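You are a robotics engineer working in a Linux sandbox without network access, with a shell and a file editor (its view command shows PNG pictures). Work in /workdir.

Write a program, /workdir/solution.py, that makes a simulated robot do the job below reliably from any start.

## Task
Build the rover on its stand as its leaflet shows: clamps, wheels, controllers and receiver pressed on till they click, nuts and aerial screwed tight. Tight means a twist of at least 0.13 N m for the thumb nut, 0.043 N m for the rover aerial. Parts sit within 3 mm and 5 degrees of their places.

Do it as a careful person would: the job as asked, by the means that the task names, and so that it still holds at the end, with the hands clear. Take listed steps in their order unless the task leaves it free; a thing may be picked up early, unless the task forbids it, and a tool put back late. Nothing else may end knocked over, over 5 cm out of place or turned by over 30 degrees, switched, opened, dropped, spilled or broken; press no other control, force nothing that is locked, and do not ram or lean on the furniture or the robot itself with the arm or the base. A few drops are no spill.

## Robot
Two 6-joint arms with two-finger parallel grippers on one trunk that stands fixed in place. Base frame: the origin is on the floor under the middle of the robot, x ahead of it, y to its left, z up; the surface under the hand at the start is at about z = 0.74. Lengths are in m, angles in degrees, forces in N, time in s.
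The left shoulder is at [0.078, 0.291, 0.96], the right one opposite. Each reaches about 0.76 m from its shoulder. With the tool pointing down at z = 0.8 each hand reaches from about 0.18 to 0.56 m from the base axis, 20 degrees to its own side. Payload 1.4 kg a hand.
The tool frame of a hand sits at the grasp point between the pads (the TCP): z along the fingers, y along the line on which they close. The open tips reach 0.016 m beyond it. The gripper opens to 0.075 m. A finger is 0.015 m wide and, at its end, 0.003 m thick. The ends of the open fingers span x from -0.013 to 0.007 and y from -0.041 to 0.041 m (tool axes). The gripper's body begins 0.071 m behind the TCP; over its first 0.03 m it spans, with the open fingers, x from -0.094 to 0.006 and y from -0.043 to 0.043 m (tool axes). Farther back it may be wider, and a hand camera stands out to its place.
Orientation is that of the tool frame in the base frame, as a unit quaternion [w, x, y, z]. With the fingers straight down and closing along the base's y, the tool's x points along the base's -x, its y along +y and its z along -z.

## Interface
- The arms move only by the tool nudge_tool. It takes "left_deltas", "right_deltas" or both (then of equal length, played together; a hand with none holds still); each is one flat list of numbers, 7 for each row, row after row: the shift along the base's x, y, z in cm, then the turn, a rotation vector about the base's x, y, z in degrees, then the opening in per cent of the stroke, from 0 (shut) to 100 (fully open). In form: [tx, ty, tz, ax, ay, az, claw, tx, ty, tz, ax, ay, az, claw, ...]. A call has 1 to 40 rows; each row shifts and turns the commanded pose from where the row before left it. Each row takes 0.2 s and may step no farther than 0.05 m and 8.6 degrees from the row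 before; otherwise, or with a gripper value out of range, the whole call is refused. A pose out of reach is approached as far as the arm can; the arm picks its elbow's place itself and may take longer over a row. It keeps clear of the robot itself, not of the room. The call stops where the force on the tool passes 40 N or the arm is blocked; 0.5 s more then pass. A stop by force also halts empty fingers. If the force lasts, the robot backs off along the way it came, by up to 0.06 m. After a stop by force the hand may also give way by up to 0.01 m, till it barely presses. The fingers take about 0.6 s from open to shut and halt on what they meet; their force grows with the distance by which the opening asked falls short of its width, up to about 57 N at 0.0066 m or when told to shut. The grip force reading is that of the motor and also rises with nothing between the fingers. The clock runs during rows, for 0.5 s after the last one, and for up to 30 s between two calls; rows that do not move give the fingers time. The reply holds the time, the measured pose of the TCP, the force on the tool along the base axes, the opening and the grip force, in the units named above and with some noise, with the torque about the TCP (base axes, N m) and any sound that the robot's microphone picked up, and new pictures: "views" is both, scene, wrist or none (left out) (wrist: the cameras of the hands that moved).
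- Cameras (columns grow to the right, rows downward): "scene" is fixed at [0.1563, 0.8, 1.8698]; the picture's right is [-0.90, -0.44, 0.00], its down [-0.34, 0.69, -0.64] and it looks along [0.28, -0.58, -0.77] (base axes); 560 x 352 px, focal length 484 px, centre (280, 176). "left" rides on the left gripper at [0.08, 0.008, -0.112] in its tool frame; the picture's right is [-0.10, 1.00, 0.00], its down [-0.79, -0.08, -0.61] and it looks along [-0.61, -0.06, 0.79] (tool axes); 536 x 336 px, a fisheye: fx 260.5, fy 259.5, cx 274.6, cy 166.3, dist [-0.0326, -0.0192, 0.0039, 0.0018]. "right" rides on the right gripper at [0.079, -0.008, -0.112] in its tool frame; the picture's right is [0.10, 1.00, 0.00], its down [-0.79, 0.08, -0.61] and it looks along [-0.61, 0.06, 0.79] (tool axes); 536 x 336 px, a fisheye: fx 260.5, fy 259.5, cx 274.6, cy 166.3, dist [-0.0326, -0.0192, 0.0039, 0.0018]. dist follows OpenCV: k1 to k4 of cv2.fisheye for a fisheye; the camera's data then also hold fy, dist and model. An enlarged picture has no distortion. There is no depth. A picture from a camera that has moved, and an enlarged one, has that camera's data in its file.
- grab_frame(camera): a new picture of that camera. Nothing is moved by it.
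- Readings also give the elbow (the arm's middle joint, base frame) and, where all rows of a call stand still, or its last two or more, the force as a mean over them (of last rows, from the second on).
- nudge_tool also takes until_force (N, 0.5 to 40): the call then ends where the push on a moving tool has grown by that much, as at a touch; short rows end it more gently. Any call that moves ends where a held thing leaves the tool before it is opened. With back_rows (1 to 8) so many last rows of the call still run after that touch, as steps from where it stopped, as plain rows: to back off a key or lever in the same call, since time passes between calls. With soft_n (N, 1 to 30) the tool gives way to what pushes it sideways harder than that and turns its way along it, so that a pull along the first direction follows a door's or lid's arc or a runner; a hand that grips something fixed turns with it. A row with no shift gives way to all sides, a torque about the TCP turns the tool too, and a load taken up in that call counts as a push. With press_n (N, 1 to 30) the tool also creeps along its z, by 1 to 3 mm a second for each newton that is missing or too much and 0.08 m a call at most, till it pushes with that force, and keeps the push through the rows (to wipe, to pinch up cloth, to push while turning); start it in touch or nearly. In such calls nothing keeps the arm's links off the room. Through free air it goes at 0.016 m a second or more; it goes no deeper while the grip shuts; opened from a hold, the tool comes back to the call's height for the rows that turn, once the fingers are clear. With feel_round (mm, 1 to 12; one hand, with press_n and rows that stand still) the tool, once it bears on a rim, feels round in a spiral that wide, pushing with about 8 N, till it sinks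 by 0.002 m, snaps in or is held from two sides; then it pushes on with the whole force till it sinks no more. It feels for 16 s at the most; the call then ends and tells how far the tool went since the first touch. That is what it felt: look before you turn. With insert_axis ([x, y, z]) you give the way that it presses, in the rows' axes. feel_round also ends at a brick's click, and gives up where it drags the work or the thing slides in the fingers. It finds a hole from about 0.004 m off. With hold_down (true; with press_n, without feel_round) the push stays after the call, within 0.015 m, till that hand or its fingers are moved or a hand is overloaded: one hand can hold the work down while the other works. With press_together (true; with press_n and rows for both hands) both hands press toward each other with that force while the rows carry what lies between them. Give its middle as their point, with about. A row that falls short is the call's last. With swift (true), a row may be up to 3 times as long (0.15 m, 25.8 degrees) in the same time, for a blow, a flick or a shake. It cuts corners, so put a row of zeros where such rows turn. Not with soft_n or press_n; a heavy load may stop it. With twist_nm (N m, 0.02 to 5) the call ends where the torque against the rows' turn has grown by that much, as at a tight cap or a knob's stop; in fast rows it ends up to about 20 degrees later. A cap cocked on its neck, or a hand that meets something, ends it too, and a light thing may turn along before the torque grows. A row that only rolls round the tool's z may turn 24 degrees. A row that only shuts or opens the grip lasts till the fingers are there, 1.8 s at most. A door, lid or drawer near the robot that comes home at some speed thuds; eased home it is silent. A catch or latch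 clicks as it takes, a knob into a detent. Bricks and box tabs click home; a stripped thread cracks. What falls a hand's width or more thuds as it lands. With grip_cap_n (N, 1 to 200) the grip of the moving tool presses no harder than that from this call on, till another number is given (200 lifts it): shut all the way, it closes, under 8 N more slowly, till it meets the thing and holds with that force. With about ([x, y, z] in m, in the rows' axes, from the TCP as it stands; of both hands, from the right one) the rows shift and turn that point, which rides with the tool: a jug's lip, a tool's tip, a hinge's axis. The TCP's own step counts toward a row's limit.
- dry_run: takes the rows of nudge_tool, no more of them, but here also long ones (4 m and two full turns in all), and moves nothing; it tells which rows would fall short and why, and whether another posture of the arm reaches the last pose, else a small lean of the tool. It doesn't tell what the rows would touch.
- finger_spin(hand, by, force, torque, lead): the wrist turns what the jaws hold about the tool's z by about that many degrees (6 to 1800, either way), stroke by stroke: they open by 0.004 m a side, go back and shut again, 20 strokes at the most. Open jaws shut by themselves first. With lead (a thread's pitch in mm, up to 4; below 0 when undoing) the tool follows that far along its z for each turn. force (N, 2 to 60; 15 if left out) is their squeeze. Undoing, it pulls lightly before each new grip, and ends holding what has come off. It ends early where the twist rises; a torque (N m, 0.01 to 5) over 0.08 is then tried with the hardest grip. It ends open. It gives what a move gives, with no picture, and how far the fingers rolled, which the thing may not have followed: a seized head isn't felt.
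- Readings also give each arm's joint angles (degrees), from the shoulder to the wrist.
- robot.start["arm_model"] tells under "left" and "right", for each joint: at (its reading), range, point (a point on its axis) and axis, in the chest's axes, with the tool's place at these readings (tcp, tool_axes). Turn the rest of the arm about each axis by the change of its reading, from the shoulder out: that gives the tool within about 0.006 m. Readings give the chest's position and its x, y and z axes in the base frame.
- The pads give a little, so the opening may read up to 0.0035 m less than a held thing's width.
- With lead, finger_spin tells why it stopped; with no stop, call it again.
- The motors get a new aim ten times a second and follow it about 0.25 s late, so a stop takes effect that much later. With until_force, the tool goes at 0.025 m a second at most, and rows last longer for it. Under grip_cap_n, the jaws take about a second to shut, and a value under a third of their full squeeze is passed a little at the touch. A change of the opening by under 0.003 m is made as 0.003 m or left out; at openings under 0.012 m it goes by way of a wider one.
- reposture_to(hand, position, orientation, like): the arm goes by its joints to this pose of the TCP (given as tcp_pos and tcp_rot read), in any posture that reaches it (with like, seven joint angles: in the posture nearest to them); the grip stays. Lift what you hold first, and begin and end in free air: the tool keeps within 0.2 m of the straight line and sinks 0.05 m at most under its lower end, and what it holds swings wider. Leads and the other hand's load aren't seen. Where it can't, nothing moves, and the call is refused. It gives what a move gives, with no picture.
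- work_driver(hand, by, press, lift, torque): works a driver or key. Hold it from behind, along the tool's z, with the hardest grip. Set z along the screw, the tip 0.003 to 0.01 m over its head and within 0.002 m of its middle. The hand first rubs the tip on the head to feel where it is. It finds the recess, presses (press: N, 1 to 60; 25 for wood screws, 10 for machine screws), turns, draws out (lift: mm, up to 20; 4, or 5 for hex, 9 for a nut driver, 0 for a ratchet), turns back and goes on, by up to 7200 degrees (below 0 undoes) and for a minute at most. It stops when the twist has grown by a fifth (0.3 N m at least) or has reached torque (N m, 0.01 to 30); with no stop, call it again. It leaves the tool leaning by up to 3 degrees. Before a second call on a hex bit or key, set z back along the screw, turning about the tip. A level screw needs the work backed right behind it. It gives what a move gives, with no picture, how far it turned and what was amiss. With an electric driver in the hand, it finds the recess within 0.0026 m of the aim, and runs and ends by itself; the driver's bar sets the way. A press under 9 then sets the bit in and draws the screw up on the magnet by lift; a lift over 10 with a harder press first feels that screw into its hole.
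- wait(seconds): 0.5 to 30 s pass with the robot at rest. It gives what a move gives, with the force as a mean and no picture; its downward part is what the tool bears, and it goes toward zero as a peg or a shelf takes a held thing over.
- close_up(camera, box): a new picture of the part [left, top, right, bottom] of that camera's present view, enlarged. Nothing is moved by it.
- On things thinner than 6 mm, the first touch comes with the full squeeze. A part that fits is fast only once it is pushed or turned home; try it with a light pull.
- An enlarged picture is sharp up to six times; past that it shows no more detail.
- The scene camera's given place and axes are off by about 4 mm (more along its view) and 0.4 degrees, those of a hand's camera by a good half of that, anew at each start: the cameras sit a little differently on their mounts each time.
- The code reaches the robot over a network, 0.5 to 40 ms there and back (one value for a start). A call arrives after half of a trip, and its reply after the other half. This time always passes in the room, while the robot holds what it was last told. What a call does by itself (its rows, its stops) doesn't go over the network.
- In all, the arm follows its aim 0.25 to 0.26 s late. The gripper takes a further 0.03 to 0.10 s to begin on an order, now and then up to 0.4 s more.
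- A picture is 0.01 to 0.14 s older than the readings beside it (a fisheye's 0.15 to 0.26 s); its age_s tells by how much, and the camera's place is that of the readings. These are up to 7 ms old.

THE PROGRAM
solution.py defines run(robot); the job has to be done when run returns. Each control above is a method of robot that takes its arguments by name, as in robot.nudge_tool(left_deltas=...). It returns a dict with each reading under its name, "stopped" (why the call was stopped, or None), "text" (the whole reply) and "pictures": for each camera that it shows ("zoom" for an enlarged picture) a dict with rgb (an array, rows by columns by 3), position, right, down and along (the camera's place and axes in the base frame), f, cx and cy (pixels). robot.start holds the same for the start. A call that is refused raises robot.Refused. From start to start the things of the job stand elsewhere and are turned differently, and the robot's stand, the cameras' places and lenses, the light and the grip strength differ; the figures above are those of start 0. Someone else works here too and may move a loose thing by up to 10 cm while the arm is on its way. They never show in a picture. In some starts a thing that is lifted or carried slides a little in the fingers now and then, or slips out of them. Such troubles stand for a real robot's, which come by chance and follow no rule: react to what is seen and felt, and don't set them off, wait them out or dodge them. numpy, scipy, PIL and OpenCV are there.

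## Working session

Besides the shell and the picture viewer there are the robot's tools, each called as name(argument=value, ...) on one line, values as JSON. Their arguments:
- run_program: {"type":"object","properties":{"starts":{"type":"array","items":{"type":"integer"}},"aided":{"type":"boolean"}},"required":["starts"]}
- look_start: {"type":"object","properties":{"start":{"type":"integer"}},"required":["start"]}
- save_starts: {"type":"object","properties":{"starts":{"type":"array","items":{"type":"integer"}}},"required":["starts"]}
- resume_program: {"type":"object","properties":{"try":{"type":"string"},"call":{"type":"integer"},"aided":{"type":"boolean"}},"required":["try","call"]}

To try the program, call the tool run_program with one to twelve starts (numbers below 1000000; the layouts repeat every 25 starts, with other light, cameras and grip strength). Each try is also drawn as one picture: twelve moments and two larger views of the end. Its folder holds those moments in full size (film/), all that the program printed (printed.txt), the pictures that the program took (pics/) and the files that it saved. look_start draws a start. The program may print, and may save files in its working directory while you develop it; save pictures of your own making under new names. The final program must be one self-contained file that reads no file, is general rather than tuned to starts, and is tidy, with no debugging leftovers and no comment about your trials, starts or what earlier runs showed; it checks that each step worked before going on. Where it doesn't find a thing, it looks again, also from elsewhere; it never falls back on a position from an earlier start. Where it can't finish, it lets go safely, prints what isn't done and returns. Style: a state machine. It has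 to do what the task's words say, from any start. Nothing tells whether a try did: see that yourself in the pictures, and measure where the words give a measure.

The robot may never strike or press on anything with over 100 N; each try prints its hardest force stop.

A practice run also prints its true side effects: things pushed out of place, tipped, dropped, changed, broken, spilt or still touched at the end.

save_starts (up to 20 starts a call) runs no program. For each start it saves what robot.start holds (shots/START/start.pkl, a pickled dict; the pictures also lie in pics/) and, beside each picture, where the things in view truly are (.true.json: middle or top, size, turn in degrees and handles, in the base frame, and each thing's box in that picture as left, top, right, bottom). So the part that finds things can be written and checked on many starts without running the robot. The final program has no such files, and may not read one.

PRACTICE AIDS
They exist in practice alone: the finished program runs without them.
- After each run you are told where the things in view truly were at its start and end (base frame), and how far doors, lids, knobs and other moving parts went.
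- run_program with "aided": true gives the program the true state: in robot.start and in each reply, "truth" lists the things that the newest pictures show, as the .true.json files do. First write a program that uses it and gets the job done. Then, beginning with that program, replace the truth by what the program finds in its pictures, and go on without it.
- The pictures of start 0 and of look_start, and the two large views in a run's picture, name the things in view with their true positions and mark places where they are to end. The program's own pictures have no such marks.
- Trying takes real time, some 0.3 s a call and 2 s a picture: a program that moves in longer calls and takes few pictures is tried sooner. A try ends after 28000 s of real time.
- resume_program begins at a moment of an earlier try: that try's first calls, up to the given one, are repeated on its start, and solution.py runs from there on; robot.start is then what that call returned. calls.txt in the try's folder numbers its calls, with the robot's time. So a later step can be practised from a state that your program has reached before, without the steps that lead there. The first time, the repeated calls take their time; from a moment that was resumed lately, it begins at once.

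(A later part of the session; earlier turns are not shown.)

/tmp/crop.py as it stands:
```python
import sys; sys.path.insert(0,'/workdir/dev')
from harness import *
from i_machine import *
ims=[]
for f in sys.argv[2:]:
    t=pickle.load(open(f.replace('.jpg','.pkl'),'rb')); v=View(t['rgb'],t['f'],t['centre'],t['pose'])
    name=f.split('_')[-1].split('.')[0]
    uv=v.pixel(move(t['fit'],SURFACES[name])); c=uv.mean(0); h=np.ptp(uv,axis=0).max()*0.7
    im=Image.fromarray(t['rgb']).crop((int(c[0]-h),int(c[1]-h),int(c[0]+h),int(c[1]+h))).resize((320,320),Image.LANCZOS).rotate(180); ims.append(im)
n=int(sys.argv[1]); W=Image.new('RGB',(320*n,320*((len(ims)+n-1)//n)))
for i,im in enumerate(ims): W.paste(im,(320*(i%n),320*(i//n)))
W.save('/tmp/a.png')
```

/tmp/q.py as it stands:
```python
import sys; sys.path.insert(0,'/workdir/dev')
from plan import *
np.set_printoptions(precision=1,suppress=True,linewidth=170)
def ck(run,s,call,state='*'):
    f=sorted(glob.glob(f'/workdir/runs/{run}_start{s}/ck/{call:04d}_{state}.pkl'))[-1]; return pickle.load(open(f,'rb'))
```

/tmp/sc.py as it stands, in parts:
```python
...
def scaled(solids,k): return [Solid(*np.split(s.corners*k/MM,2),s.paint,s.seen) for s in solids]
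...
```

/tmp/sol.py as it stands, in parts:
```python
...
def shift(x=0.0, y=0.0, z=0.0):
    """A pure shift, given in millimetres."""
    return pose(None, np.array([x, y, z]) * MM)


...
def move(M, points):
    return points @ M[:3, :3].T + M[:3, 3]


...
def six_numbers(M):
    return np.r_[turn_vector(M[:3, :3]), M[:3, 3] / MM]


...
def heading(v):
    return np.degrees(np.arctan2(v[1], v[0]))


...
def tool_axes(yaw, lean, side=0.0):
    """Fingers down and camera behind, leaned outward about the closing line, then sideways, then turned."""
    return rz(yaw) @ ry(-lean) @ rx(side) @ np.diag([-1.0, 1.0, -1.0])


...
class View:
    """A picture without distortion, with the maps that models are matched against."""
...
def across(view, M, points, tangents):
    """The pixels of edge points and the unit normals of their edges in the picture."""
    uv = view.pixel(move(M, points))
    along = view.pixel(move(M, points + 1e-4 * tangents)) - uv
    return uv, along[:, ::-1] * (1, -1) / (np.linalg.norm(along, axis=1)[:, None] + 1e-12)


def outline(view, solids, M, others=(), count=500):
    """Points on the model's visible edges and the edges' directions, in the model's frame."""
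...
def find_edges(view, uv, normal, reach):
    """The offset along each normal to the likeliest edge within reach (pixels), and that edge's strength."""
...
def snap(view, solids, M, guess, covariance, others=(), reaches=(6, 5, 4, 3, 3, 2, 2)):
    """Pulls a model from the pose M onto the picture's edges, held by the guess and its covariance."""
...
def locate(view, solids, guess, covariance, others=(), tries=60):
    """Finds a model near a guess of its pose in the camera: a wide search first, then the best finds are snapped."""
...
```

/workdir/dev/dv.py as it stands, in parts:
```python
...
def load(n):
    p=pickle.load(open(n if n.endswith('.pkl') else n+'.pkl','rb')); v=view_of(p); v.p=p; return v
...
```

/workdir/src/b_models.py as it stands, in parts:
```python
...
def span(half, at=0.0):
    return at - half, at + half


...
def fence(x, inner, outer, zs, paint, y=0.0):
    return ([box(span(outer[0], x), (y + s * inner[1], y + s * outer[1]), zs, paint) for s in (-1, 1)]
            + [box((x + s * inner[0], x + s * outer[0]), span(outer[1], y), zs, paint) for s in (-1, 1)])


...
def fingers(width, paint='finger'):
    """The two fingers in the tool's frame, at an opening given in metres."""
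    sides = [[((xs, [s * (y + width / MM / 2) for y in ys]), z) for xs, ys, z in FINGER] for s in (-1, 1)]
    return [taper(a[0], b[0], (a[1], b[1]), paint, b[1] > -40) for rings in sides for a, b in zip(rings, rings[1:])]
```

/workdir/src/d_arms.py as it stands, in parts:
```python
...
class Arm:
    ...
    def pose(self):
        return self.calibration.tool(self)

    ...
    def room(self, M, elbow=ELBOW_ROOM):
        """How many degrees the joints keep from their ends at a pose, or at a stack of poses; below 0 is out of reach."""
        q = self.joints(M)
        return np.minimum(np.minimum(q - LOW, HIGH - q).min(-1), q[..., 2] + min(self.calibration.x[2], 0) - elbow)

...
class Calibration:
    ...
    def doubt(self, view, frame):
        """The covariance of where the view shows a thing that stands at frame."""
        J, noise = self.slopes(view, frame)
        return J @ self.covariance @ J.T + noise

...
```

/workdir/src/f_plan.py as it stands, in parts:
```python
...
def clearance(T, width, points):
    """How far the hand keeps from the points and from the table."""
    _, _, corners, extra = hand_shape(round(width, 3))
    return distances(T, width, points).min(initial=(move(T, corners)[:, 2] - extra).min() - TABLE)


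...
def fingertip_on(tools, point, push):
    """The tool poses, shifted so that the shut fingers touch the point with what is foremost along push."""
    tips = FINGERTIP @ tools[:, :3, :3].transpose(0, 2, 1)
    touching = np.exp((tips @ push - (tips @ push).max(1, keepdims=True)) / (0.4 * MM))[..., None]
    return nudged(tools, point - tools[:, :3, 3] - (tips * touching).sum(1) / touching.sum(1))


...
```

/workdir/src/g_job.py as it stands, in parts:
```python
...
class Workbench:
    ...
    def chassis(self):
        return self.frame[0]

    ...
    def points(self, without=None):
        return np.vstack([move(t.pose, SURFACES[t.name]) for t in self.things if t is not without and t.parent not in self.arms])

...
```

```bash
cd /workdir; grep -E "wheel|rack" runs/028_start50/log.txt | grep -E "found (wheel|rack)|TROUBLE|grip|ROUTE|STATE (fit|take|rec|search|stage)|see rack" | sed 's/  */ /g' | cut -c1-130 | head -40; for r in 013_start9:205 019_start3:74 020_start3:77 025_start29:108 025_start34:199; do echo == $r; grep -B4 "^\[${r#*:} .*TROUBLE" runs/${r%:*}/log.txt | sed 's/  */ /g' | cut -c1-120; done
```

```text
[8 6s] found rack [ 549.02 -372.65 739.62] 0.71
[8 6s] found rack [557.9 231.3 739.81] 0.69
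[80 180s] see rack found 0.72 sure 0.68 surprise 0.8 moved [ 0.24 0.07 0.09 -1.35 -4.5 0.45]
[244 465s] see rack found 0.15 sure 0.1 surprise 16.4 moved [ -0.07 0.4 -3.82 -15.46 -1.23 -5.21]
[417 932s] see rack found 0.24 sure 0.2 surprise 36.9 moved [ -0.32 1.08 -4.51 -29.08 -10.45 -5.85]
[430 967s] see rack found 0.31 sure 0.26 surprise 42.6 moved [ -0.08 0.83 0.09 -40.41 -7.86 -5.41]
[474 1048s] see rack found 0.35 sure 0.24 surprise 26.0 moved [ 0.42 0.18 -3.65 -19.61 7.09 -7.05]
[474 1048s] STATE take 6 wheel
[483 1060s] STATE fit 6 wheel
[485 1065s] TROUBLE the wheel sits badly in the fingers
[485 1065s] STATE recover 6 wheel
[506 1096s] see rack found 0.24 sure 0.19 surprise 38.7 moved [ -0.15 1.02 -8.72 -24.59 -8.09 -6.52]
[508 1099s] see rack found 0.28 sure 0.22 surprise 29.3 moved [ -0.1 0.88 -9.57 -22.03 -6.6 -5.66]
[508 1099s] STATE search 6 wheel
[561 1177s] see rack found 0.3 sure 0.26 surprise 53.8 moved [ 0.45 1.17 -6.16 -17.87 0.88 -10.53]
[561 1177s] STATE take 6 wheel
[570 1188s] STATE fit 6 wheel
[642 1268s] STATE take 7 wheel
[652 1280s] STATE fit 7 wheel
[694 1334s] STATE take 8 wheel
[702 1345s] STATE stage 8 wheel
[713 1367s] STATE take 8 wheel
[722 1378s] STATE fit 8 wheel
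[780 1451s] STATE search 9 wheel
[832 1530s] see rack found 0.42 sure 0.3 surprise 14.7 moved [ 0.3 0.43 -8. -25.07 4.23 -0.44]
[906 1636s] see rack found 0.23 sure 0.2 surprise 8.8 moved [ 0.25 0.21 -2.87 13.32 -16.93 -0.93]
[919 1654s] see rack found 0.4 sure 0.32 surprise 26.1 moved [ -0.38 1.14 -12.56 -22.34 12.53 -1.94]
[1215 2130s] see rack found 0.49 sure 0.3 surprise 13.9 moved [ -0.27 0.3 9.26 -20.69 -1.51 -5.76]
[1314 2296s] see rack found 0.42 sure 0.27 surprise 10.7 moved [ -0.12 0.42 -6.59 -6.95 -13.77 -3.95]
[1632 2791s] found wheel [510.64 191.13 767.08] 0.59
[1706 2900s] see rack found 0.36 sure 0.31 surprise 22.9 moved [ 0.09 1.03 -6.72 -22.11 5.46 -4.62]
[2135 3529s] see rack found 0.48 sure 0.43 surprise 35.6 moved [ -0.36 1.58 -7.2 -20.81 6.65 -5.45]
[2242 3673s] see rack found 0.28 sure 0.26 surprise 28.5 moved [ 0.02 0.76 -6.52 -25.35 4.19 -6.29]
[2260 3706s] see rack found 0.3 sure 0.25 surprise 6.6 moved [ -0.19 0.34 2.5 -3.8 -14.8 -2.11]
== 013_start9:205
[201 336s] settle [-0.35 0.37 -0.15 -1.84 -2.33 -0.33] [-0.03 -0.29 -0.4 -0.05 0.01 -0.08] [-0.06 -0.49 -0.28 -0.24 0.07
[202 337s] settle [-0.13 0.11 -0.15 -0.2 -0.23 -0.19] [-0.03 -0.18 0.3 0.44 0. 0.14] [-0.13 -0.68 0.28 0.24 0.06 0.08]
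[203 339s] grip 3.8 for 5.0 [-0.05 -0. -0.02 -0.4 -0.74 0.2 ]
[205 343s] ! nudge_tool sound: None stopped: stopped in row 5 (right hand): the held thing left the tool; the commanded 
[205 343s] TROUBLE the right arm stopped in row 5 (right hand): the held thing left the tool; the commanded pose is now 
== 019_start3:74
[66 138s] STATE take 0 motor
[69 143s] see motor found 0.89 sure 0.83 surprise 0.5 moved [ 0.21 -0.05 0.01 -0.58 0.79 -0.23]
[72 147s] grip 3.6 for 5.0 [ 0.03 0.15 -0.1 -0.29 -0.55 0.1 ]
[74 150s] ! nudge_tool stopped: stopped in row 5 (left hand): the held thing left the tool; the commanded pose is now th
[74 150s] TROUBLE the left arm stopped in row 5 (left hand): the held thing left the tool; the commanded pose is now the
== 020_start3:77
[76 151s] see motor found 0.91 sure 0.44 surprise 2.8 moved [-0.48 -0.44 -0.1 0.16 -1.52 0.49]
[76 151s] see motor found 0.95 sure 0.47 surprise 0.6 moved [-0.39 -0.46 -0.61 0.14 -2.23 0.19]
[76 151s] STATE fit 0 motor
[77 157s] ! nudge_tool stopped: stopped in row 19 (left hand): the held thing left the tool; the commanded pose is now t
[77 157s] TROUBLE the left arm stopped in row 19 (left hand): the held thing left the tool; the commanded pose is now th
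== 025_start29:108
[107 206s] see motor found 0.84 sure 0.38 surprise 0.3 moved [-0.06 -0.16 0.21 0.07 -0.03 -0.37]
[107 206s] see motor found 0.84 sure 0.38 surprise 0.2 moved [ 0.18 -0.38 0.29 0.39 0.51 -0.68]
[107 206s] STATE fit 1 motor
[108 209s] ! nudge_tool stopped: stopped in row 4 (right hand): the held thing left the tool; the commanded pose is now 
[108 209s] TROUBLE the right arm stopped in row 4 (right hand): the held thing left the tool; the commanded pose is now 
== 025_start34:199
[195 377s] grip 3.5 for 5.0 [ 0.01 -0.42 -0.32 1.17 -1.06 0.51]
[198 380s] see motor found 0.83 sure 0.81 surprise 1.3 moved [-0.78 -0. -0.64 -0.09 -0.14 -0.54]
[198 380s] STATE fit 3 motor
[199 382s] ! nudge_tool stopped: stopped in row 4 (right hand): the held thing left the tool; the commanded pose is now 
[199 382s] TROUBLE the right arm stopped in row 4 (right hand): the held thing left the tool; the commanded pose is now 
```

```bash
cd /workdir; python - <<'E'
import glob,re,collections,numpy as np
S=collections.defaultdict(list)
for f in sorted(glob.glob('runs/028_start*/log.txt')):
    st=None; seatname=None
    for l in open(f):
        m=re.search(r'STATE (\w+) (\S+) (\S+)',l)
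        if m: st,seatname=m.group(1),m.group(3); gr=False
        if ' grip ' in l: gr=True
        m=re.search(r'see (\w+) found ([\d.]+) sure ([\d.]+)',l)
        if m and st in('inspect','take') and not gr and (m.group(1)==seatname or m.group(1) in('rack','holder') and seatname in('wheel','aerial')):
            S[m.group(1),st].append((float(m.group(3)),f[14:16]))
for k in sorted(S):
    v=sorted(S[k]); print(k,len(v),np.percentile([a for a,b in v],[25,50,90]).round(2),' '.join(f'{a}({b})' for a,b in v[:9]))
E
cat src/c_vision.py | sed -n '/^def locate/,$p'
```

```text
('aerial', 'inspect') 20 [0.73 0.88 0.97] 0.06(57) 0.14(57) 0.37(59) 0.62(56) 0.66(57) 0.75(60) 0.76(54) 0.83(61) 0.85(50)
('aerial', 'take') 15 [0.88 0.94 0.98] 0.84(50) 0.86(61) 0.87(59) 0.88(52) 0.88(60) 0.93(58) 0.94(57) 0.94(61) 0.97(52)
('battery', 'inspect') 14 [0.73 0.8  0.88] 0.66(60) 0.71(52) 0.73(50) 0.73(55) 0.73(60) 0.77(53) 0.78(61) 0.83(56) 0.84(54)
('battery', 'take') 14 [0.76 0.82 0.86] 0.69(53) 0.73(60) 0.74(58) 0.76(54) 0.77(52) 0.81(51) 0.81(59) 0.82(56) 0.83(57)
('clamp', 'inspect') 211 [0.6  0.67 0.88] 0.0(54) 0.0(54) 0.26(58) 0.29(58) 0.3(58) 0.34(58) 0.35(58) 0.36(55) 0.36(58)
('clamp', 'take') 35 [0.76 0.82 0.9 ] 0.23(58) 0.31(58) 0.46(58) 0.48(58) 0.49(58) 0.51(58) 0.69(55) 0.76(52) 0.76(60)
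('controller', 'inspect') 85 [0.19 0.45 0.74] 0.0(52) 0.0(58) 0.05(50) 0.1(50) 0.1(50) 0.11(50) 0.11(50) 0.11(50) 0.11(50)
('controller', 'take') 45 [0.74 0.83 0.89] 0.14(50) 0.56(56) 0.58(52) 0.68(52) 0.68(56) 0.69(56) 0.7(56) 0.72(56) 0.73(50)
('deck', 'inspect') 35 [0.5  0.64 0.78] 0.27(59) 0.3(59) 0.31(59) 0.32(59) 0.41(54) 0.44(52) 0.46(54) 0.48(55) 0.49(53)
('deck', 'take') 14 [0.63 0.66 0.73] 0.59(50) 0.61(57) 0.63(54) 0.63(60) 0.64(52) 0.65(56) 0.66(58) 0.67(53) 0.68(59)
('holder', 'inspect') 25 [0.5  0.54 0.68] 0.11(59) 0.34(56) 0.42(61) 0.43(57) 0.47(55) 0.5(56) 0.5(60) 0.51(56) 0.51(57)
('holder', 'take') 9 [0.56 0.62 0.68] 0.2(59) 0.55(55) 0.56(57) 0.59(58) 0.62(53) 0.64(61) 0.68(50) 0.68(52) 0.7(60)
('motor', 'inspect') 92 [0.7  0.76 0.84] 0.0(50) 0.0(52) 0.0(59) 0.49(55) 0.54(53) 0.56(53) 0.62(52) 0.63(50) 0.63(60)
('motor', 'take') 70 [0.77 0.8  0.85] 0.0(50) 0.0(51) 0.0(53) 0.68(51) 0.7(52) 0.71(59) 0.72(52) 0.74(52) 0.74(60)
('nut', 'inspect') 45 [0.66 0.74 0.83] 0.0(56) 0.0(56) 0.0(56) 0.0(56) 0.0(56) 0.0(56) 0.0(56) 0.0(56) 0.31(52)
('nut', 'take') 40 [0.78 0.8  0.83] 0.35(50) 0.4(50) 0.66(50) 0.68(61) 0.73(56) 0.74(56) 0.76(58) 0.76(59) 0.76(60)
('rack', 'inspect') 9 [0.24 0.26 0.59] 0.19(50) 0.22(50) 0.24(50) 0.25(50) 0.26(50) 0.26(50) 0.53(52) 0.57(60) 0.65(54)
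('receiver', 'inspect') 63 [0.54 0.74 0.91] 0.42(56) 0.43(58) 0.43(58) 0.45(55) 0.45(56) 0.45(56) 0.46(54) 0.47(56) 0.49(50)
('receiver', 'take') 36 [0.85 0.9  0.93] 0.02(60) 0.6(60) 0.76(58) 0.81(56) 0.82(56) 0.82(57) 0.83(53) 0.84(55) 0.84(56)
('wheel', 'inspect') 63 [0.72 0.82 0.9 ] 0.11(50) 0.12(50) 0.23(50) 0.26(50) 0.28(50) 0.41(50) 0.45(50) 0.55(52) 0.55(60)
('wheel', 'take') 52 [0.89 0.91 0.95] 0.49(50) 0.58(50) 0.79(57) 0.8(51) 0.85(52) 0.85(56) 0.85(60) 0.86(52) 0.87(51)
def locate(view, solids, guess, covariance, others=(), tries=60):
    """Finds a model near a guess of its pose in the camera: a wide search first, then the best finds are snapped."""
    edges = outline(view, solids, guess, others, 150)
    if len(edges[0]) < 12:
        return Fit(guess)
    faces = patches(view, solids, guess, others, 80)
    middle = edges[0].mean(0)
    draws = np.random.default_rng(0).multivariate_normal(np.zeros(6), covariance, tries, method='eigh')
    poses = [guess] + [guess @ small_pose(x) for x in draws]
    home = view.pixel(move(guess, middle))
    reach = 2.6 * np.std([view.pixel(move(M, middle)) - home for M in poses], axis=0).max() + 4
    cell = int(np.clip(reach / 14, 2, 6))

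    def centred(M, target):
        p = move(M, middle)
        return pose(None, view.ray(target) * p[2] - p) @ M

    finds = []
    for M in poses:
        step, score = slide(view, centred(M, home), edges, faces, cell, reach)
        finds.append((score, centred(M, home + step)))
    finds.sort(key=lambda f: -f[0])
    reaches = (3 * cell + 2, 2 * cell + 2, 2 * cell, 5, 4, 3, 3, 2, 2)
    best = max((snap(view, solids, M, guess, covariance, others, reaches) for _, M in finds[:5]), key=Fit.merit)
    return max([best, snap(view, solids, best.pose, guess, covariance, others)], key=Fit.merit)
```

```bash
cd /workdir/dev; cat refit.py; cat /tmp/sc.py; python /tmp/crop.py 4 $(ls ../runs/028_start{50,52,53,57,58,60,61,55}/tr/*_holder.jpg | awk 'NR%3==0' | head -8)
```

```text
import sys,re; sys.path.insert(0,'/workdir/dev')
from dv import *
def views(name,runs='025',most=26,least=0.6):
    out=[]
    for d in sorted(glob.glob(f'/workdir/runs/{runs}_start*')):
        state=None; seen=set()
        for line in open(d+'/log.txt'):
            m=re.match(r'\[(\d+) \d+s\] (.*)',line)
            if not m: continue
            n,t=int(m[1]),m[2].split()
            if t[0]=='STATE': state=t[1]
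            if t[0]=='see' and t[1]==name and n not in seen:
                seen.add(n)
                if state in('take','inspect','stage') and float(t[3])>least and float(t[5])>0.5: out.append(f'{d}/tr/{n:04d}_{name}.pkl')
    out=[out[int(i)] for i in np.linspace(0,len(out)-1,min(most,len(out)))]
    V=[]
    for f in out:
        p=pickle.load(open(f,'rb')); V.append([View(p['rgb'],p['f'],p['centre'],p['pose']),p['fit'],[(fingers(round(p['width'],4)),p['tool'])]])
    return V
def score(V,solids,keep=False,wide=False):
    S=[]
    for e in V:
        v,M,o=e; C=doubt([1.5,1.5,1.5,3,3,3])
        f=locate(v,solids,M,C,o,25) if wide else snap(v,solids,M,M,C,o,(4,3,3,2,2))
        pts,tan=outline(v,solids,f.pose,o); uv,n=across(v,f.pose,pts,tan); off,st=find_edges(v,uv,n,3)
        S.append((np.mean(np.exp(-(off/0.9)**2)*np.minimum(st/0.5,1)),f.found))
        if keep: e[1]=f.pose
    return np.mean(S,0)
def tune(name,model,P,free,passes=2):
    V=views(name); P=dict(P); best=score(V,model(**P),True,True); print(name,len(V),'start',best,flush=True)
    for step in (0.3,0.15,0.1)[:passes+1]:
        for k in free:
            for sign in (1,-1):
                moved=False
                while True:
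                    Q=dict(P); Q[k]=round(P[k]+sign*step,3); s=score(V,model(**Q))
                    if s[0]>best[0]+0.001: P,best,moved=Q,s,True
                    else: break
                if moved: break
        best=score(V,model(**P),True,True); print(best,P,flush=True)
M={
'clamp':(lambda w,t,pw,pd,pl,c:[box(span(38),span(w),(0,t),'orange'),box(span(pw),span(pd),(c-pl,0),'orange'),taper((span(pw-c),span(pd-c)),(span(pw),span(pd)),(-pl,c-pl),'orange')],dict(w=7.9,t=9,pw=3,pd=7.2,pl=12,c=1.1)),
'nut':(lambda z0,z1,h:[rod(9.85,(z0,z1),'red'),rod(h,(1,z1+.02),'hole')],dict(z0=.5,z1=12.5,h=2.85),['z1','h']),
'controller':(lambda w,h,a,b,c,d,p,t:[box(span(15.45),span(w),(0,h),'red'),box(span(a),span(b),(h,c),'steel'),*[box(span(t,p*k),span(b),(c,d),'steel') for k in np.arange(-3.5,4)]],dict(w=10.7,h=7.1,a=13.45,b=9.8,c=8.7,d=16.4,p=3.71,t=.47)),
'receiver':(lambda w,h,a,b,c:[box(span(16.9),span(w),(0,h),'dark'),box((a,b),span(c),(h,h+.02),'white')],dict(w=10.9,h=13.7,a=-14.95,b=6,c=9)),
'wheel':(lambda w,r,h,a,b,c:[rod(27.5,span(w),'black',sides=48),rod(r,span(h),'yellow',sides=36),*[rod((a,b),(s*w,s*c),'black',sides=48) for s in(-1,1)]],dict(w=7.9,r=18.9,h=10.05,a=27,b=25.1,c=10)),
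'battery':(lambda w,h:[box(span(34.9),span(w),(0,h),'blue')],dict(w=17.4,h=18.7)),
'motor':(lambda r,a,b,c,d,e,f,g,k,s:[rod((r-1,r),(-28.5,-27.5),'black'),rod(r,(-27.5,a),'black'),rod(r,(a,b),'steel'),rod(r,(b,c),'red'),rod(r,(c,d),'steel'),box(span(g),span(g),(d,e),'brass'),rod(k,(e,f),'brass'),rod(s,(f,27),'steel'),rod((s,s-1),(27,28.5),'steel')],dict(r=10,a=-24.7,b=-19.6,c=-9.7,d=-3.6,e=12.6,f=18,g=9.85,k=3.5,s=2.5)),
'aerial':(lambda r0,z1,z2,r1,r2,z3,r3:[rod(r0,(0,z1),'black'),rod((r0,r1),(z1,z2),'black'),rod((r1,r2),(z2,z3),'black'),rod((r2,r3),(z3,80),'black')],dict(r0=6.3,z1=28.3,z2=34,r1=4.4,r2=3.65,z3=78.3,r3=2.2)),
}
if __name__=='__main__':
    for n in sys.argv[1:]: tune(n,M[n][0],M[n][1],M[n][2] if len(M[n])>2 else list(M[n][1]))
exec(open('/tmp/q.py').read())
import collections
np.set_printoptions(precision=3,suppress=True)
def scaled(solids,k): return [Solid(*np.split(s.corners*k/MM,2),s.paint,s.seen) for s in solids]
def files(name,states,run='028'):
    out=[]
    for d in sorted(glob.glob(f'/workdir/runs/{run}_start*')):
        state=None; seen=set(); first=False
        for line in open(d+'/log.txt'):
            m=re.match(r'\[(\d+) \d+s\] (.*)',line)
            if not m: continue
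            n,t=int(m[1]),m[2].split()
            if t[0]=='STATE': state=t[1]; first=True
            if t[0]=='grip': first=False
            if t[0]=='see' and t[1]==name and n not in seen and first:
                seen.add(n)
                if state in states and float(t[3])>0.6 and float(t[5])>0.5: out.append(f'{d}/tr/{n:04d}_{name}.pkl')
    return out
if __name__=='__main__':
  for name in sys.argv[1:]:
    F=files(name,('take',)); F=[F[int(i)] for i in np.linspace(0,len(F)-1,min(24,len(F)))]; R=[]
    for f in F:
        p=pickle.load(open(f,'rb')); v=View(p['rgb'],p['f'],p['centre'],p['pose']); o=[(fingers(round(p['width'],4)),p['tool'])]
        fit=locate(v,MODELS[name],p['fit'],doubt([2,2,2,5,5,5]),o,25); W=p['pose']@fit.pose
        low=move(W,np.array([[0,0,0.]]))[0,2]-TABLE-({'wheel':32.3*MM,'aerial':2.7*MM}.get(name) or KINDS[name].rests[0][2,3])
        cam=p['pose'][2,3]-W[2,3]
        R.append((low/MM,1+low/cam,fit.found,np.linalg.norm(fit.pose[:3,3])/MM))
    R=np.array(R); print(name,len(R),np.median(R,0),1.48*np.median(abs(R-np.median(R,0)),0))
```

View /tmp/a.png

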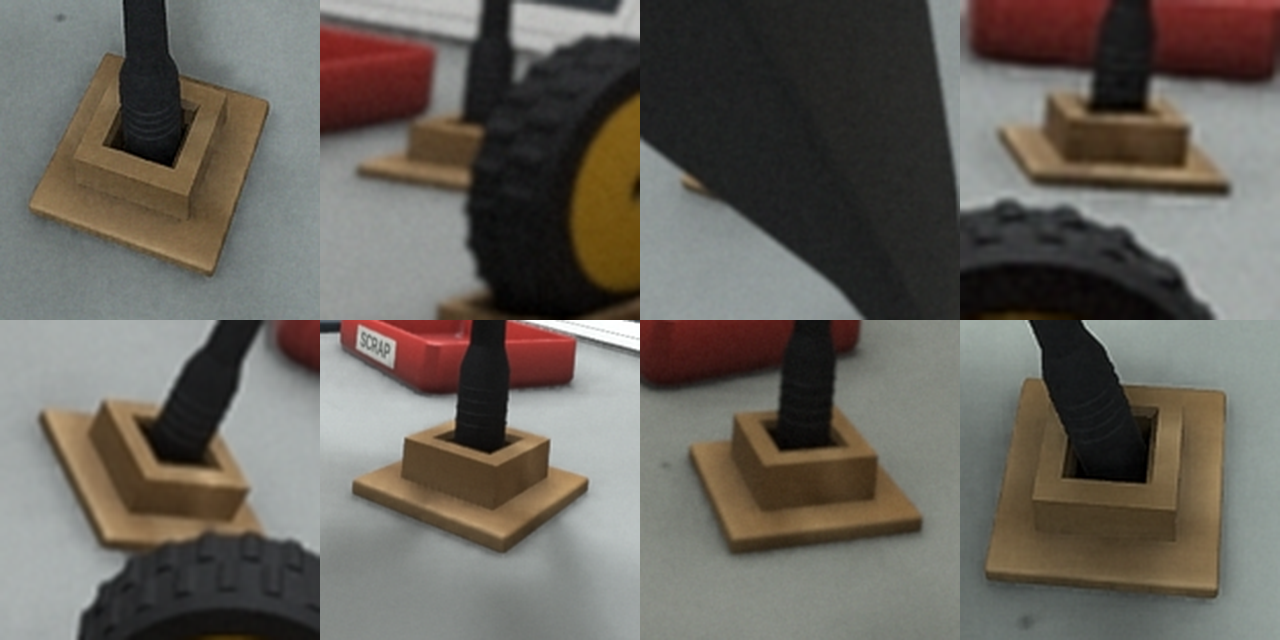

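```bash
cd /workdir/dev; cat > /tmp/h.py <<'E'
exec(open('/tmp/sc.py').read().split("if __name__")[0])
def model(w,t,i,o,h): return [box(span(w),span(w),(0,t),'wood'),*fence(0,(i,i),(o,o),(t,h),'wood')]
V=[]
for d in sorted(glob.glob('/workdir/runs/028_start*')):
    for f in sorted(glob.glob(d+'/tr/*_holder.pkl')):
        a=f.replace('holder','aerial')
        if not os.path.exists(a): continue
        p=pickle.load(open(f,'rb')); q=pickle.load(open(a,'rb')); v=View(p['rgb'],p['f'],p['centre'],p['pose'])
        if np.linalg.norm(p['fit'][:3,3])>0.3: continue
        W=p['pose']@p['fit']; c=p['pose'][:3,3]; k=(TABLE-c[2])/(W[2,3]-c[2]); W=pose(rz(heading(W[:,0])),c+k*(W[:3,3]-c))
        V.append([v,inv(p['pose'])@W,[(fingers(round(p['width'],4)),p['tool']),(scaled(MODELS['aerial'],1.03),q['fit'])],f,q['fit']])
def score(solids,keep=False,wide=False):
    S=[]
    for e in V:
        v,M,o=e[:3]; W=v.pose@M; W=pose(rz(heading(W[:,0])),(*W[:2,3],TABLE)); G=inv(v.pose)@W; C=doubt([.3,.3,3,3,3,0.3])
        f=locate(v,solids,G,C,o,25) if wide else snap(v,solids,G,G,C,o,(4,3,3,2,2))
        pts,tan=outline(v,solids,f.pose,o)
        if len(pts)<10: S.append((0,0)); continue
        uv,n=across(v,f.pose,pts,tan); off,st=find_edges(v,uv,n,3)
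        S.append((np.mean(np.exp(-(off/0.9)**2)*np.minimum(st/0.5,1)),f.found))
        if keep: e[1]=f.pose
    return np.array(S)
P=dict(w=21.4,t=2.9,i=8.3,o=13,h=14.9)
s=score(model(**P),True,True); V=[e for e,x in zip(V,s) if x[1]>0.45][:22]; best=score(model(**P)).mean(0); print(len(V),best)
for step in (0.4,0.2,0.1):
    for k in list(P)+['all']:
        for sign in (1,-1):
            moved=False
            while True:
                Q=dict(P)
                if k=='all': Q={a:round(b*(1+sign*step/20),2) for a,b in P.items()}
                else: Q[k]=round(P[k]+sign*step,3)
                s=score(model(**Q)).mean(0)
                if s[0]>best[0]+0.001: P,best,moved=Q,s,True
                else: break
            if moved: break
    best=score(model(**P),True,True).mean(0); print(best,P,flush=True)
for v,M,o,f,A in V: print(f[14:], six_numbers(inv(M)@A)[3:], ((v.pose@A)[2,3]-TABLE)/MM)
E
time python /tmp/h.py; grep -h -i -A3 -o '"name": "rover aerial"[^}]*' ../shots/*/pics/*.true.json | head -3; cat /tmp/bias.py | head -30
```

```text
22 [0.489 0.573]
[0.734 0.872] {'w': 21.8, 't': 3.3, 'i': 8.3, 'o': 13.4, 'h': 13.7}
[0.734 0.873] {'w': 21.8, 't': 3.3, 'i': 8.3, 'o': 13.4, 'h': 13.7}
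[0.735 0.873] {'w': 21.8, 't': 3.3, 'i': 8.3, 'o': 13.4, 'h': 13.7}
028_start50/tr/2242_holder.pkl [-1.586  3.532  7.433] 7.574295487287608
028_start50/tr/2245_holder.pkl [-2.255  4.731  6.332] 6.279301765964251
028_start52/tr/1359_holder.pkl [-3.35   0.095  4.291] 4.063627064821551
028_start52/tr/1362_holder.pkl [-4.074  0.253  3.451] 2.5527027654812517
028_start53/tr/1198_holder.pkl [-0.513  0.57   3.124] 3.357252412451439
028_start54/tr/1609_holder.pkl [ -1.186 -16.824   7.092] 7.967580690290466
028_start55/tr/1254_holder.pkl [-7.656 -5.253  5.385] 6.1369239809763165
028_start55/tr/1257_holder.pkl [-4.179 -2.69   3.704] 5.0849297574555585
028_start56/tr/0730_holder.pkl [-8.281  7.306  8.441] 8.852727112349855
028_start56/tr/3210_holder.pkl [2.795 5.084 2.127] 2.729034379848727
028_start57/tr/0978_holder.pkl [-3.703 -9.811  5.829] 6.869560251835605
028_start57/tr/0982_holder.pkl [-1.594 -6.155  3.802] 5.790289293170603
028_start57/tr/0996_holder.pkl [-3.85   0.811  0.921] 1.2169252664483432
028_start57/tr/0998_holder.pkl [-6.263  1.044  2.447] 2.6998902490888987
028_start57/tr/1002_holder.pkl [-5.111  1.32   7.108] 7.113963175401139
028_start58/tr/2136_holder.pkl [-6.417  2.013  5.858] 6.20292921926946
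028_start58/tr/2139_holder.pkl [-5.564  1.682  4.531] 5.37406591593248
028_start59/tr/1286_holder.pkl [-23.995  -2.022   1.596] 2.1984461955981693
028_start59/tr/1289_holder.pkl [-8.844  0.514  4.697] 6.368304398313707
028_start60/tr/1481_holder.pkl [-2.202  0.096  5.043] 5.451011098660752
028_start60/tr/1484_holder.pkl [-3.382  0.309  4.826] 5.456192298097795
028_start61/tr/1471_holder.pkl [-2.046  3.425  7.407] 7.5339875844018245
exec(open('/tmp/q.py').read())
import collections
np.set_printoptions(precision=1,suppress=True)
R=collections.defaultdict(list); run=os.environ.get('RUN','028')
for d in sorted(glob.glob(f'/workdir/runs/{run}_start*')):
    lines=open(d+'/log.txt').read().split('\n'); state=None; last=None; tr=False
    for line in lines:
        m=re.match(r'\[(\d+) \d+s\] (.*)',line)
        if not m: continue
        n,t=int(m[1]),m[2].split()
        if t[0]=='aim': last=n
        if t[0]=='STATE':
            if state=='fit' and t[1]=='check' and last:
                k,name=int(t[2]),t[3]; seat=leaflet()[k]
                try:
                    P=[pickle.load(open(f,'rb')) for f in sorted(glob.glob(f'{d}/tr/{last:04d}*_{name}.pkl'),key=len)]
                    B=pickle.load(open(f'{d}/tr/{last:04d}_{seat.base if name!="nut" else "chassis"}.pkl','rb'))
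                except Exception as e: state=t[1]; continue
                p=P[0]; v=View(p['rgb'],p['f'],p['centre'],p['pose']); base=B['fit']@(shift(z=POST_TOP) if name=='nut' else np.eye(4))
                M=p['fit']; free=None
                if name in os.environ.get('FREE','').split():
                    o=[(fingers(round(p['width'],4)),p['tool'])]
                    f=locate(v,MODELS[name],M,doubt([3,3,3,4,4,4]),o,25); free=f.pose
                    M=locate(v,MODELS[name],p['guess'],doubt([0.7,1,0.7,1,0.5,1],inv(p['guess'])@p['tool']@pose(None,PAD)),o,15).pose
                def rel(M):
                    X=inv(base)@M; ray=X[:3,3]-inv(base)[:3,3]; el=np.degrees(np.arcsin(-(ray@seat.way)/np.linalg.norm(ray))); ray-=seat.way*(ray@seat.way); ray/=np.linalg.norm(ray)
                    e=(X-np.mean(seat.poses,0))[:3,3]/MM; return np.array([e@ray,e@np.cross(seat.way,ray),e@seat.way,el])
                R[name].append((d[-2:],k,rel(M),None if free is None else rel(free)))
            state=t[1]
for name,r in R.items():
real	0m30.158s
user	0m28.958s
sys	0m1.275s
```

```bash
cd /workdir/dev; cat >> /tmp/h.py <<'E'
H=model(**P)
for k in (1.0,1.015,1.03):
  R=[]
  for v,M,o,f,A in V:
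    S=scaled(MODELS['aerial'],k); G=M@shift(z=3.3)
    fit=locate(v,S,G,doubt([3,3,0.1,6,6,6]),[o[0],(H,M)],40); X=inv(M)@fit.pose; ray=X[:3,3]-inv(M)[:3,3]; 
    R.append((*X[:3,3]/MM,(X[:3,3]/MM-(0,0,3.3))@ray/np.linalg.norm(ray),np.degrees(np.arccos(X[2,2])),fit.found))
  R=np.array(R); print(k,np.median(R,0),1.48*np.median(abs(R-np.median(R,0)),0))
  if k==1.015: print(R.round(1))
E
python /tmp/h.py | tail -26; FREE=aerial python /tmp/bias.py 2>&1 | grep -A3 -i aerial | cut -c1-200
```

```text
028_start61/tr/1471_holder.pkl [-2.046  3.425  7.407] 7.5339875844018245
1.0 [-2.099  0.169  4.959 -3.936  1.007  0.912] [1.482 1.756 2.087 3.965 0.627 0.083]
1.015 [-0.332  0.219  3.379 -1.188  1.217  0.917] [2.02  1.137 2.054 3.693 1.229 0.064]
[[-1.6  3.5  7.5 -5.6  1.5  0.9]
 [-0.6  1.3  5.  -2.2  2.9  0.9]
 [ 1.4 -0.1  1.   2.5  0.4  0.9]
 [ 2.  -0.1  0.7  3.2  0.2  0.9]
 [ 2.1 -2.3  2.2  3.2  0.7  1. ]
 [-0.  -1.2  3.4 -1.1  1.5  0.8]
 [-1.8 -1.2  3.3 -1.9  0.3  1. ]
 [ 0.6  0.4  2.9  0.8  1.3  1. ]
 [-2.9  2.6  3.8 -3.5  2.9  0.9]
 [ 0.6  1.2  3.7 -1.3  0.3  0.9]
 [-0.1 -0.2  3.  -0.   2.9  1. ]
 [ 0.6  2.2  3.4  2.1  0.4  1. ]
 [-8.5 14.4 -6.1  3.   4.2  0.4]
 [-3.4 -1.1  9.3 -6.9 10.2  0.3]
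 [-3.6  0.8  9.5 -7.2 13.1  0.9]
 [-2.4  0.7  5.6 -3.4  5.2  0.9]
 [-1.6  0.5  3.3 -1.4  1.7  0.9]
 [-3.4  0.   4.2 -3.2  0.8  0.9]
 [ 0.2 -0.   3.4  0.2  0.8  1. ]
 [ 0.  -0.   1.6  1.5  0.3  0.8]
 [ 0.8  0.   0.7  2.6  0.9  0.8]
 [-1.8  3.1  6.7 -4.8  1.1  0.9]]
1.03 [0.9   0.01  1.831 2.034 0.985 0.923] [1.795 1.027 1.158 3.481 0.853 0.08 ]
aerial 8 median [ 0.1  0.  -0.7 14.7] mad [1.8 0.3 0.5 3.1]
   free [-0.   0.  -0.6 14.6] [1.5 0.2 0.3 3.1]
```

```bash
cd /workdir/dev; cat > /tmp/t.py <<'E'
exec(open('/tmp/q.py').read())
b=ck('028',58,124,'drag'); t=b.chosen
C=b.chassis.pose
P=b.points(t); P=P[np.linalg.norm(P-t.pose[:3,3],axis=1)<0.3]
G=list(itertools.product(range(-30,91,15),range(30,71,5),(0,-30,30,-60,60,-90,90)))
TT=np.array([pose(tool_axes(y,l)@rz(r)) for y,l,r in G])
for x,y,z in [(136,28,-16),(136,0,-16),(136,-30,-16),(136,-60,-16),(140,44,-24),(140,20,-24),(140,0,-24),(140,-30,-24),(140,60,-16)]:
  for tip in (-38.9,38.9):
    p=move(C,np.array([x,y,z])*MM); T=fingertip_on(TT,p,-UP)@shift(y=-tip)
    for arm in b.arms:
        r=arm.room(T); ok=np.where(r>1)[0]
        if len(ok)==0: continue
        c=np.array([clearance(T[i],STROKE,P) for i in ok])/MM
        o=np.argsort(-c)[:3]
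        print((x,y,z),tip,arm.hand,len(ok),[(G[ok[i]],round(c[i],1),round(r[ok[i]])) for i in o])
E
python /tmp/t.py | sed 's/np.float64//g'
```

```text
(136, 28, -16) -38.9 right 145 [((0, 60, 30), (-2.6), 6), ((0, 55, 60), (-4.2), 3), ((-15, 60, 60), (-4.7), 6)]
(136, 28, -16) 38.9 right 141 [((15, 60, -60), (-5.4), 16), ((45, 65, -30), (-6.1), 3), ((30, 50, -90), (-6.5), 3)]
(136, 0, -16) -38.9 right 167 [((15, 55, 60), (-2.8), 10), ((0, 55, 60), (-4.3), 12), ((15, 60, 60), (-4.6), 23)]
(136, 0, -16) 38.9 right 161 [((30, 60, -30), (-2.7), 15), ((30, 55, -60), (-3.4), 12), ((15, 55, -30), (-4.6), 8)]
(136, -30, -16) -38.9 right 184 [((30, 60, 60), (1.6), 16), ((30, 65, 60), (1.0), 25), ((-15, 55, 60), (-1.6), 12)]
(136, -30, -16) 38.9 right 183 [((15, 50, 0), (6.8), 2), ((15, 55, -30), (2.5), 14), ((15, 55, 0), (1.9), 18)]
(136, -60, -16) -38.9 right 202 [((15, 50, 60), (17.4), 1), ((30, 55, 90), (14.7), 2), ((15, 55, 60), (13.0), 18)]
(136, -60, -16) 38.9 right 192 [((60, 65, -60), (11.0), 3), ((30, 55, -30), (9.6), 7), ((60, 70, -60), (5.6), 13)]
(140, 44, -24) -38.9 right 117 [((15, 65, 30), (-8.1), 19), ((15, 60, 30), (-8.2), 7), ((0, 65, 30), (-9.0), 9)]
(140, 44, -24) 38.9 right 121 [((0, 65, -60), (-8.8), 5), ((30, 65, -30), (-9.7), 15), ((0, 55, 0), (-10.1), 5)]
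(140, 20, -24) -38.9 right 136 [((0, 50, 90), (-9.1), 3), ((0, 60, 30), (-9.3), 4), ((30, 60, 60), (-10.0), 5)]
(140, 20, -24) 38.9 right 137 [((30, 60, -30), (-8.1), 7), ((15, 60, -30), (-8.4), 15), ((30, 55, -60), (-8.8), 1)]
(140, 0, -24) -38.9 right 154 [((15, 55, 60), (-5.9), 6), ((0, 55, 60), (-7.8), 8), ((15, 60, 60), (-8.4), 20)]
(140, 0, -24) 38.9 right 152 [((15, 55, 0), (-6.3), 11), ((30, 60, -30), (-7.8), 11), ((15, 55, -30), (-7.9), 4)]
(140, -30, -24) -38.9 right 173 [((30, 60, 60), (2.7), 12), ((30, 60, 90), (-2.9), 10), ((30, 65, 90), (-2.9), 19)]
(140, -30, -24) 38.9 right 166 [((15, 55, -30), (-0.9), 11), ((15, 55, 0), (-2.0), 15), ((0, 55, -30), (-3.4), 11)]
(140, 60, -16) -38.9 right 106 [((15, 65, 30), (-2.2), 16), ((15, 60, 60), (-2.9), 6), ((30, 65, 60), (-5.5), 10)]
(140, 60, -16) 38.9 right 106 [((0, 70, -90), (-2.2), 2), ((0, 70, -60), (-5.6), 10), ((30, 65, -30), (-6.3), 12)]
```

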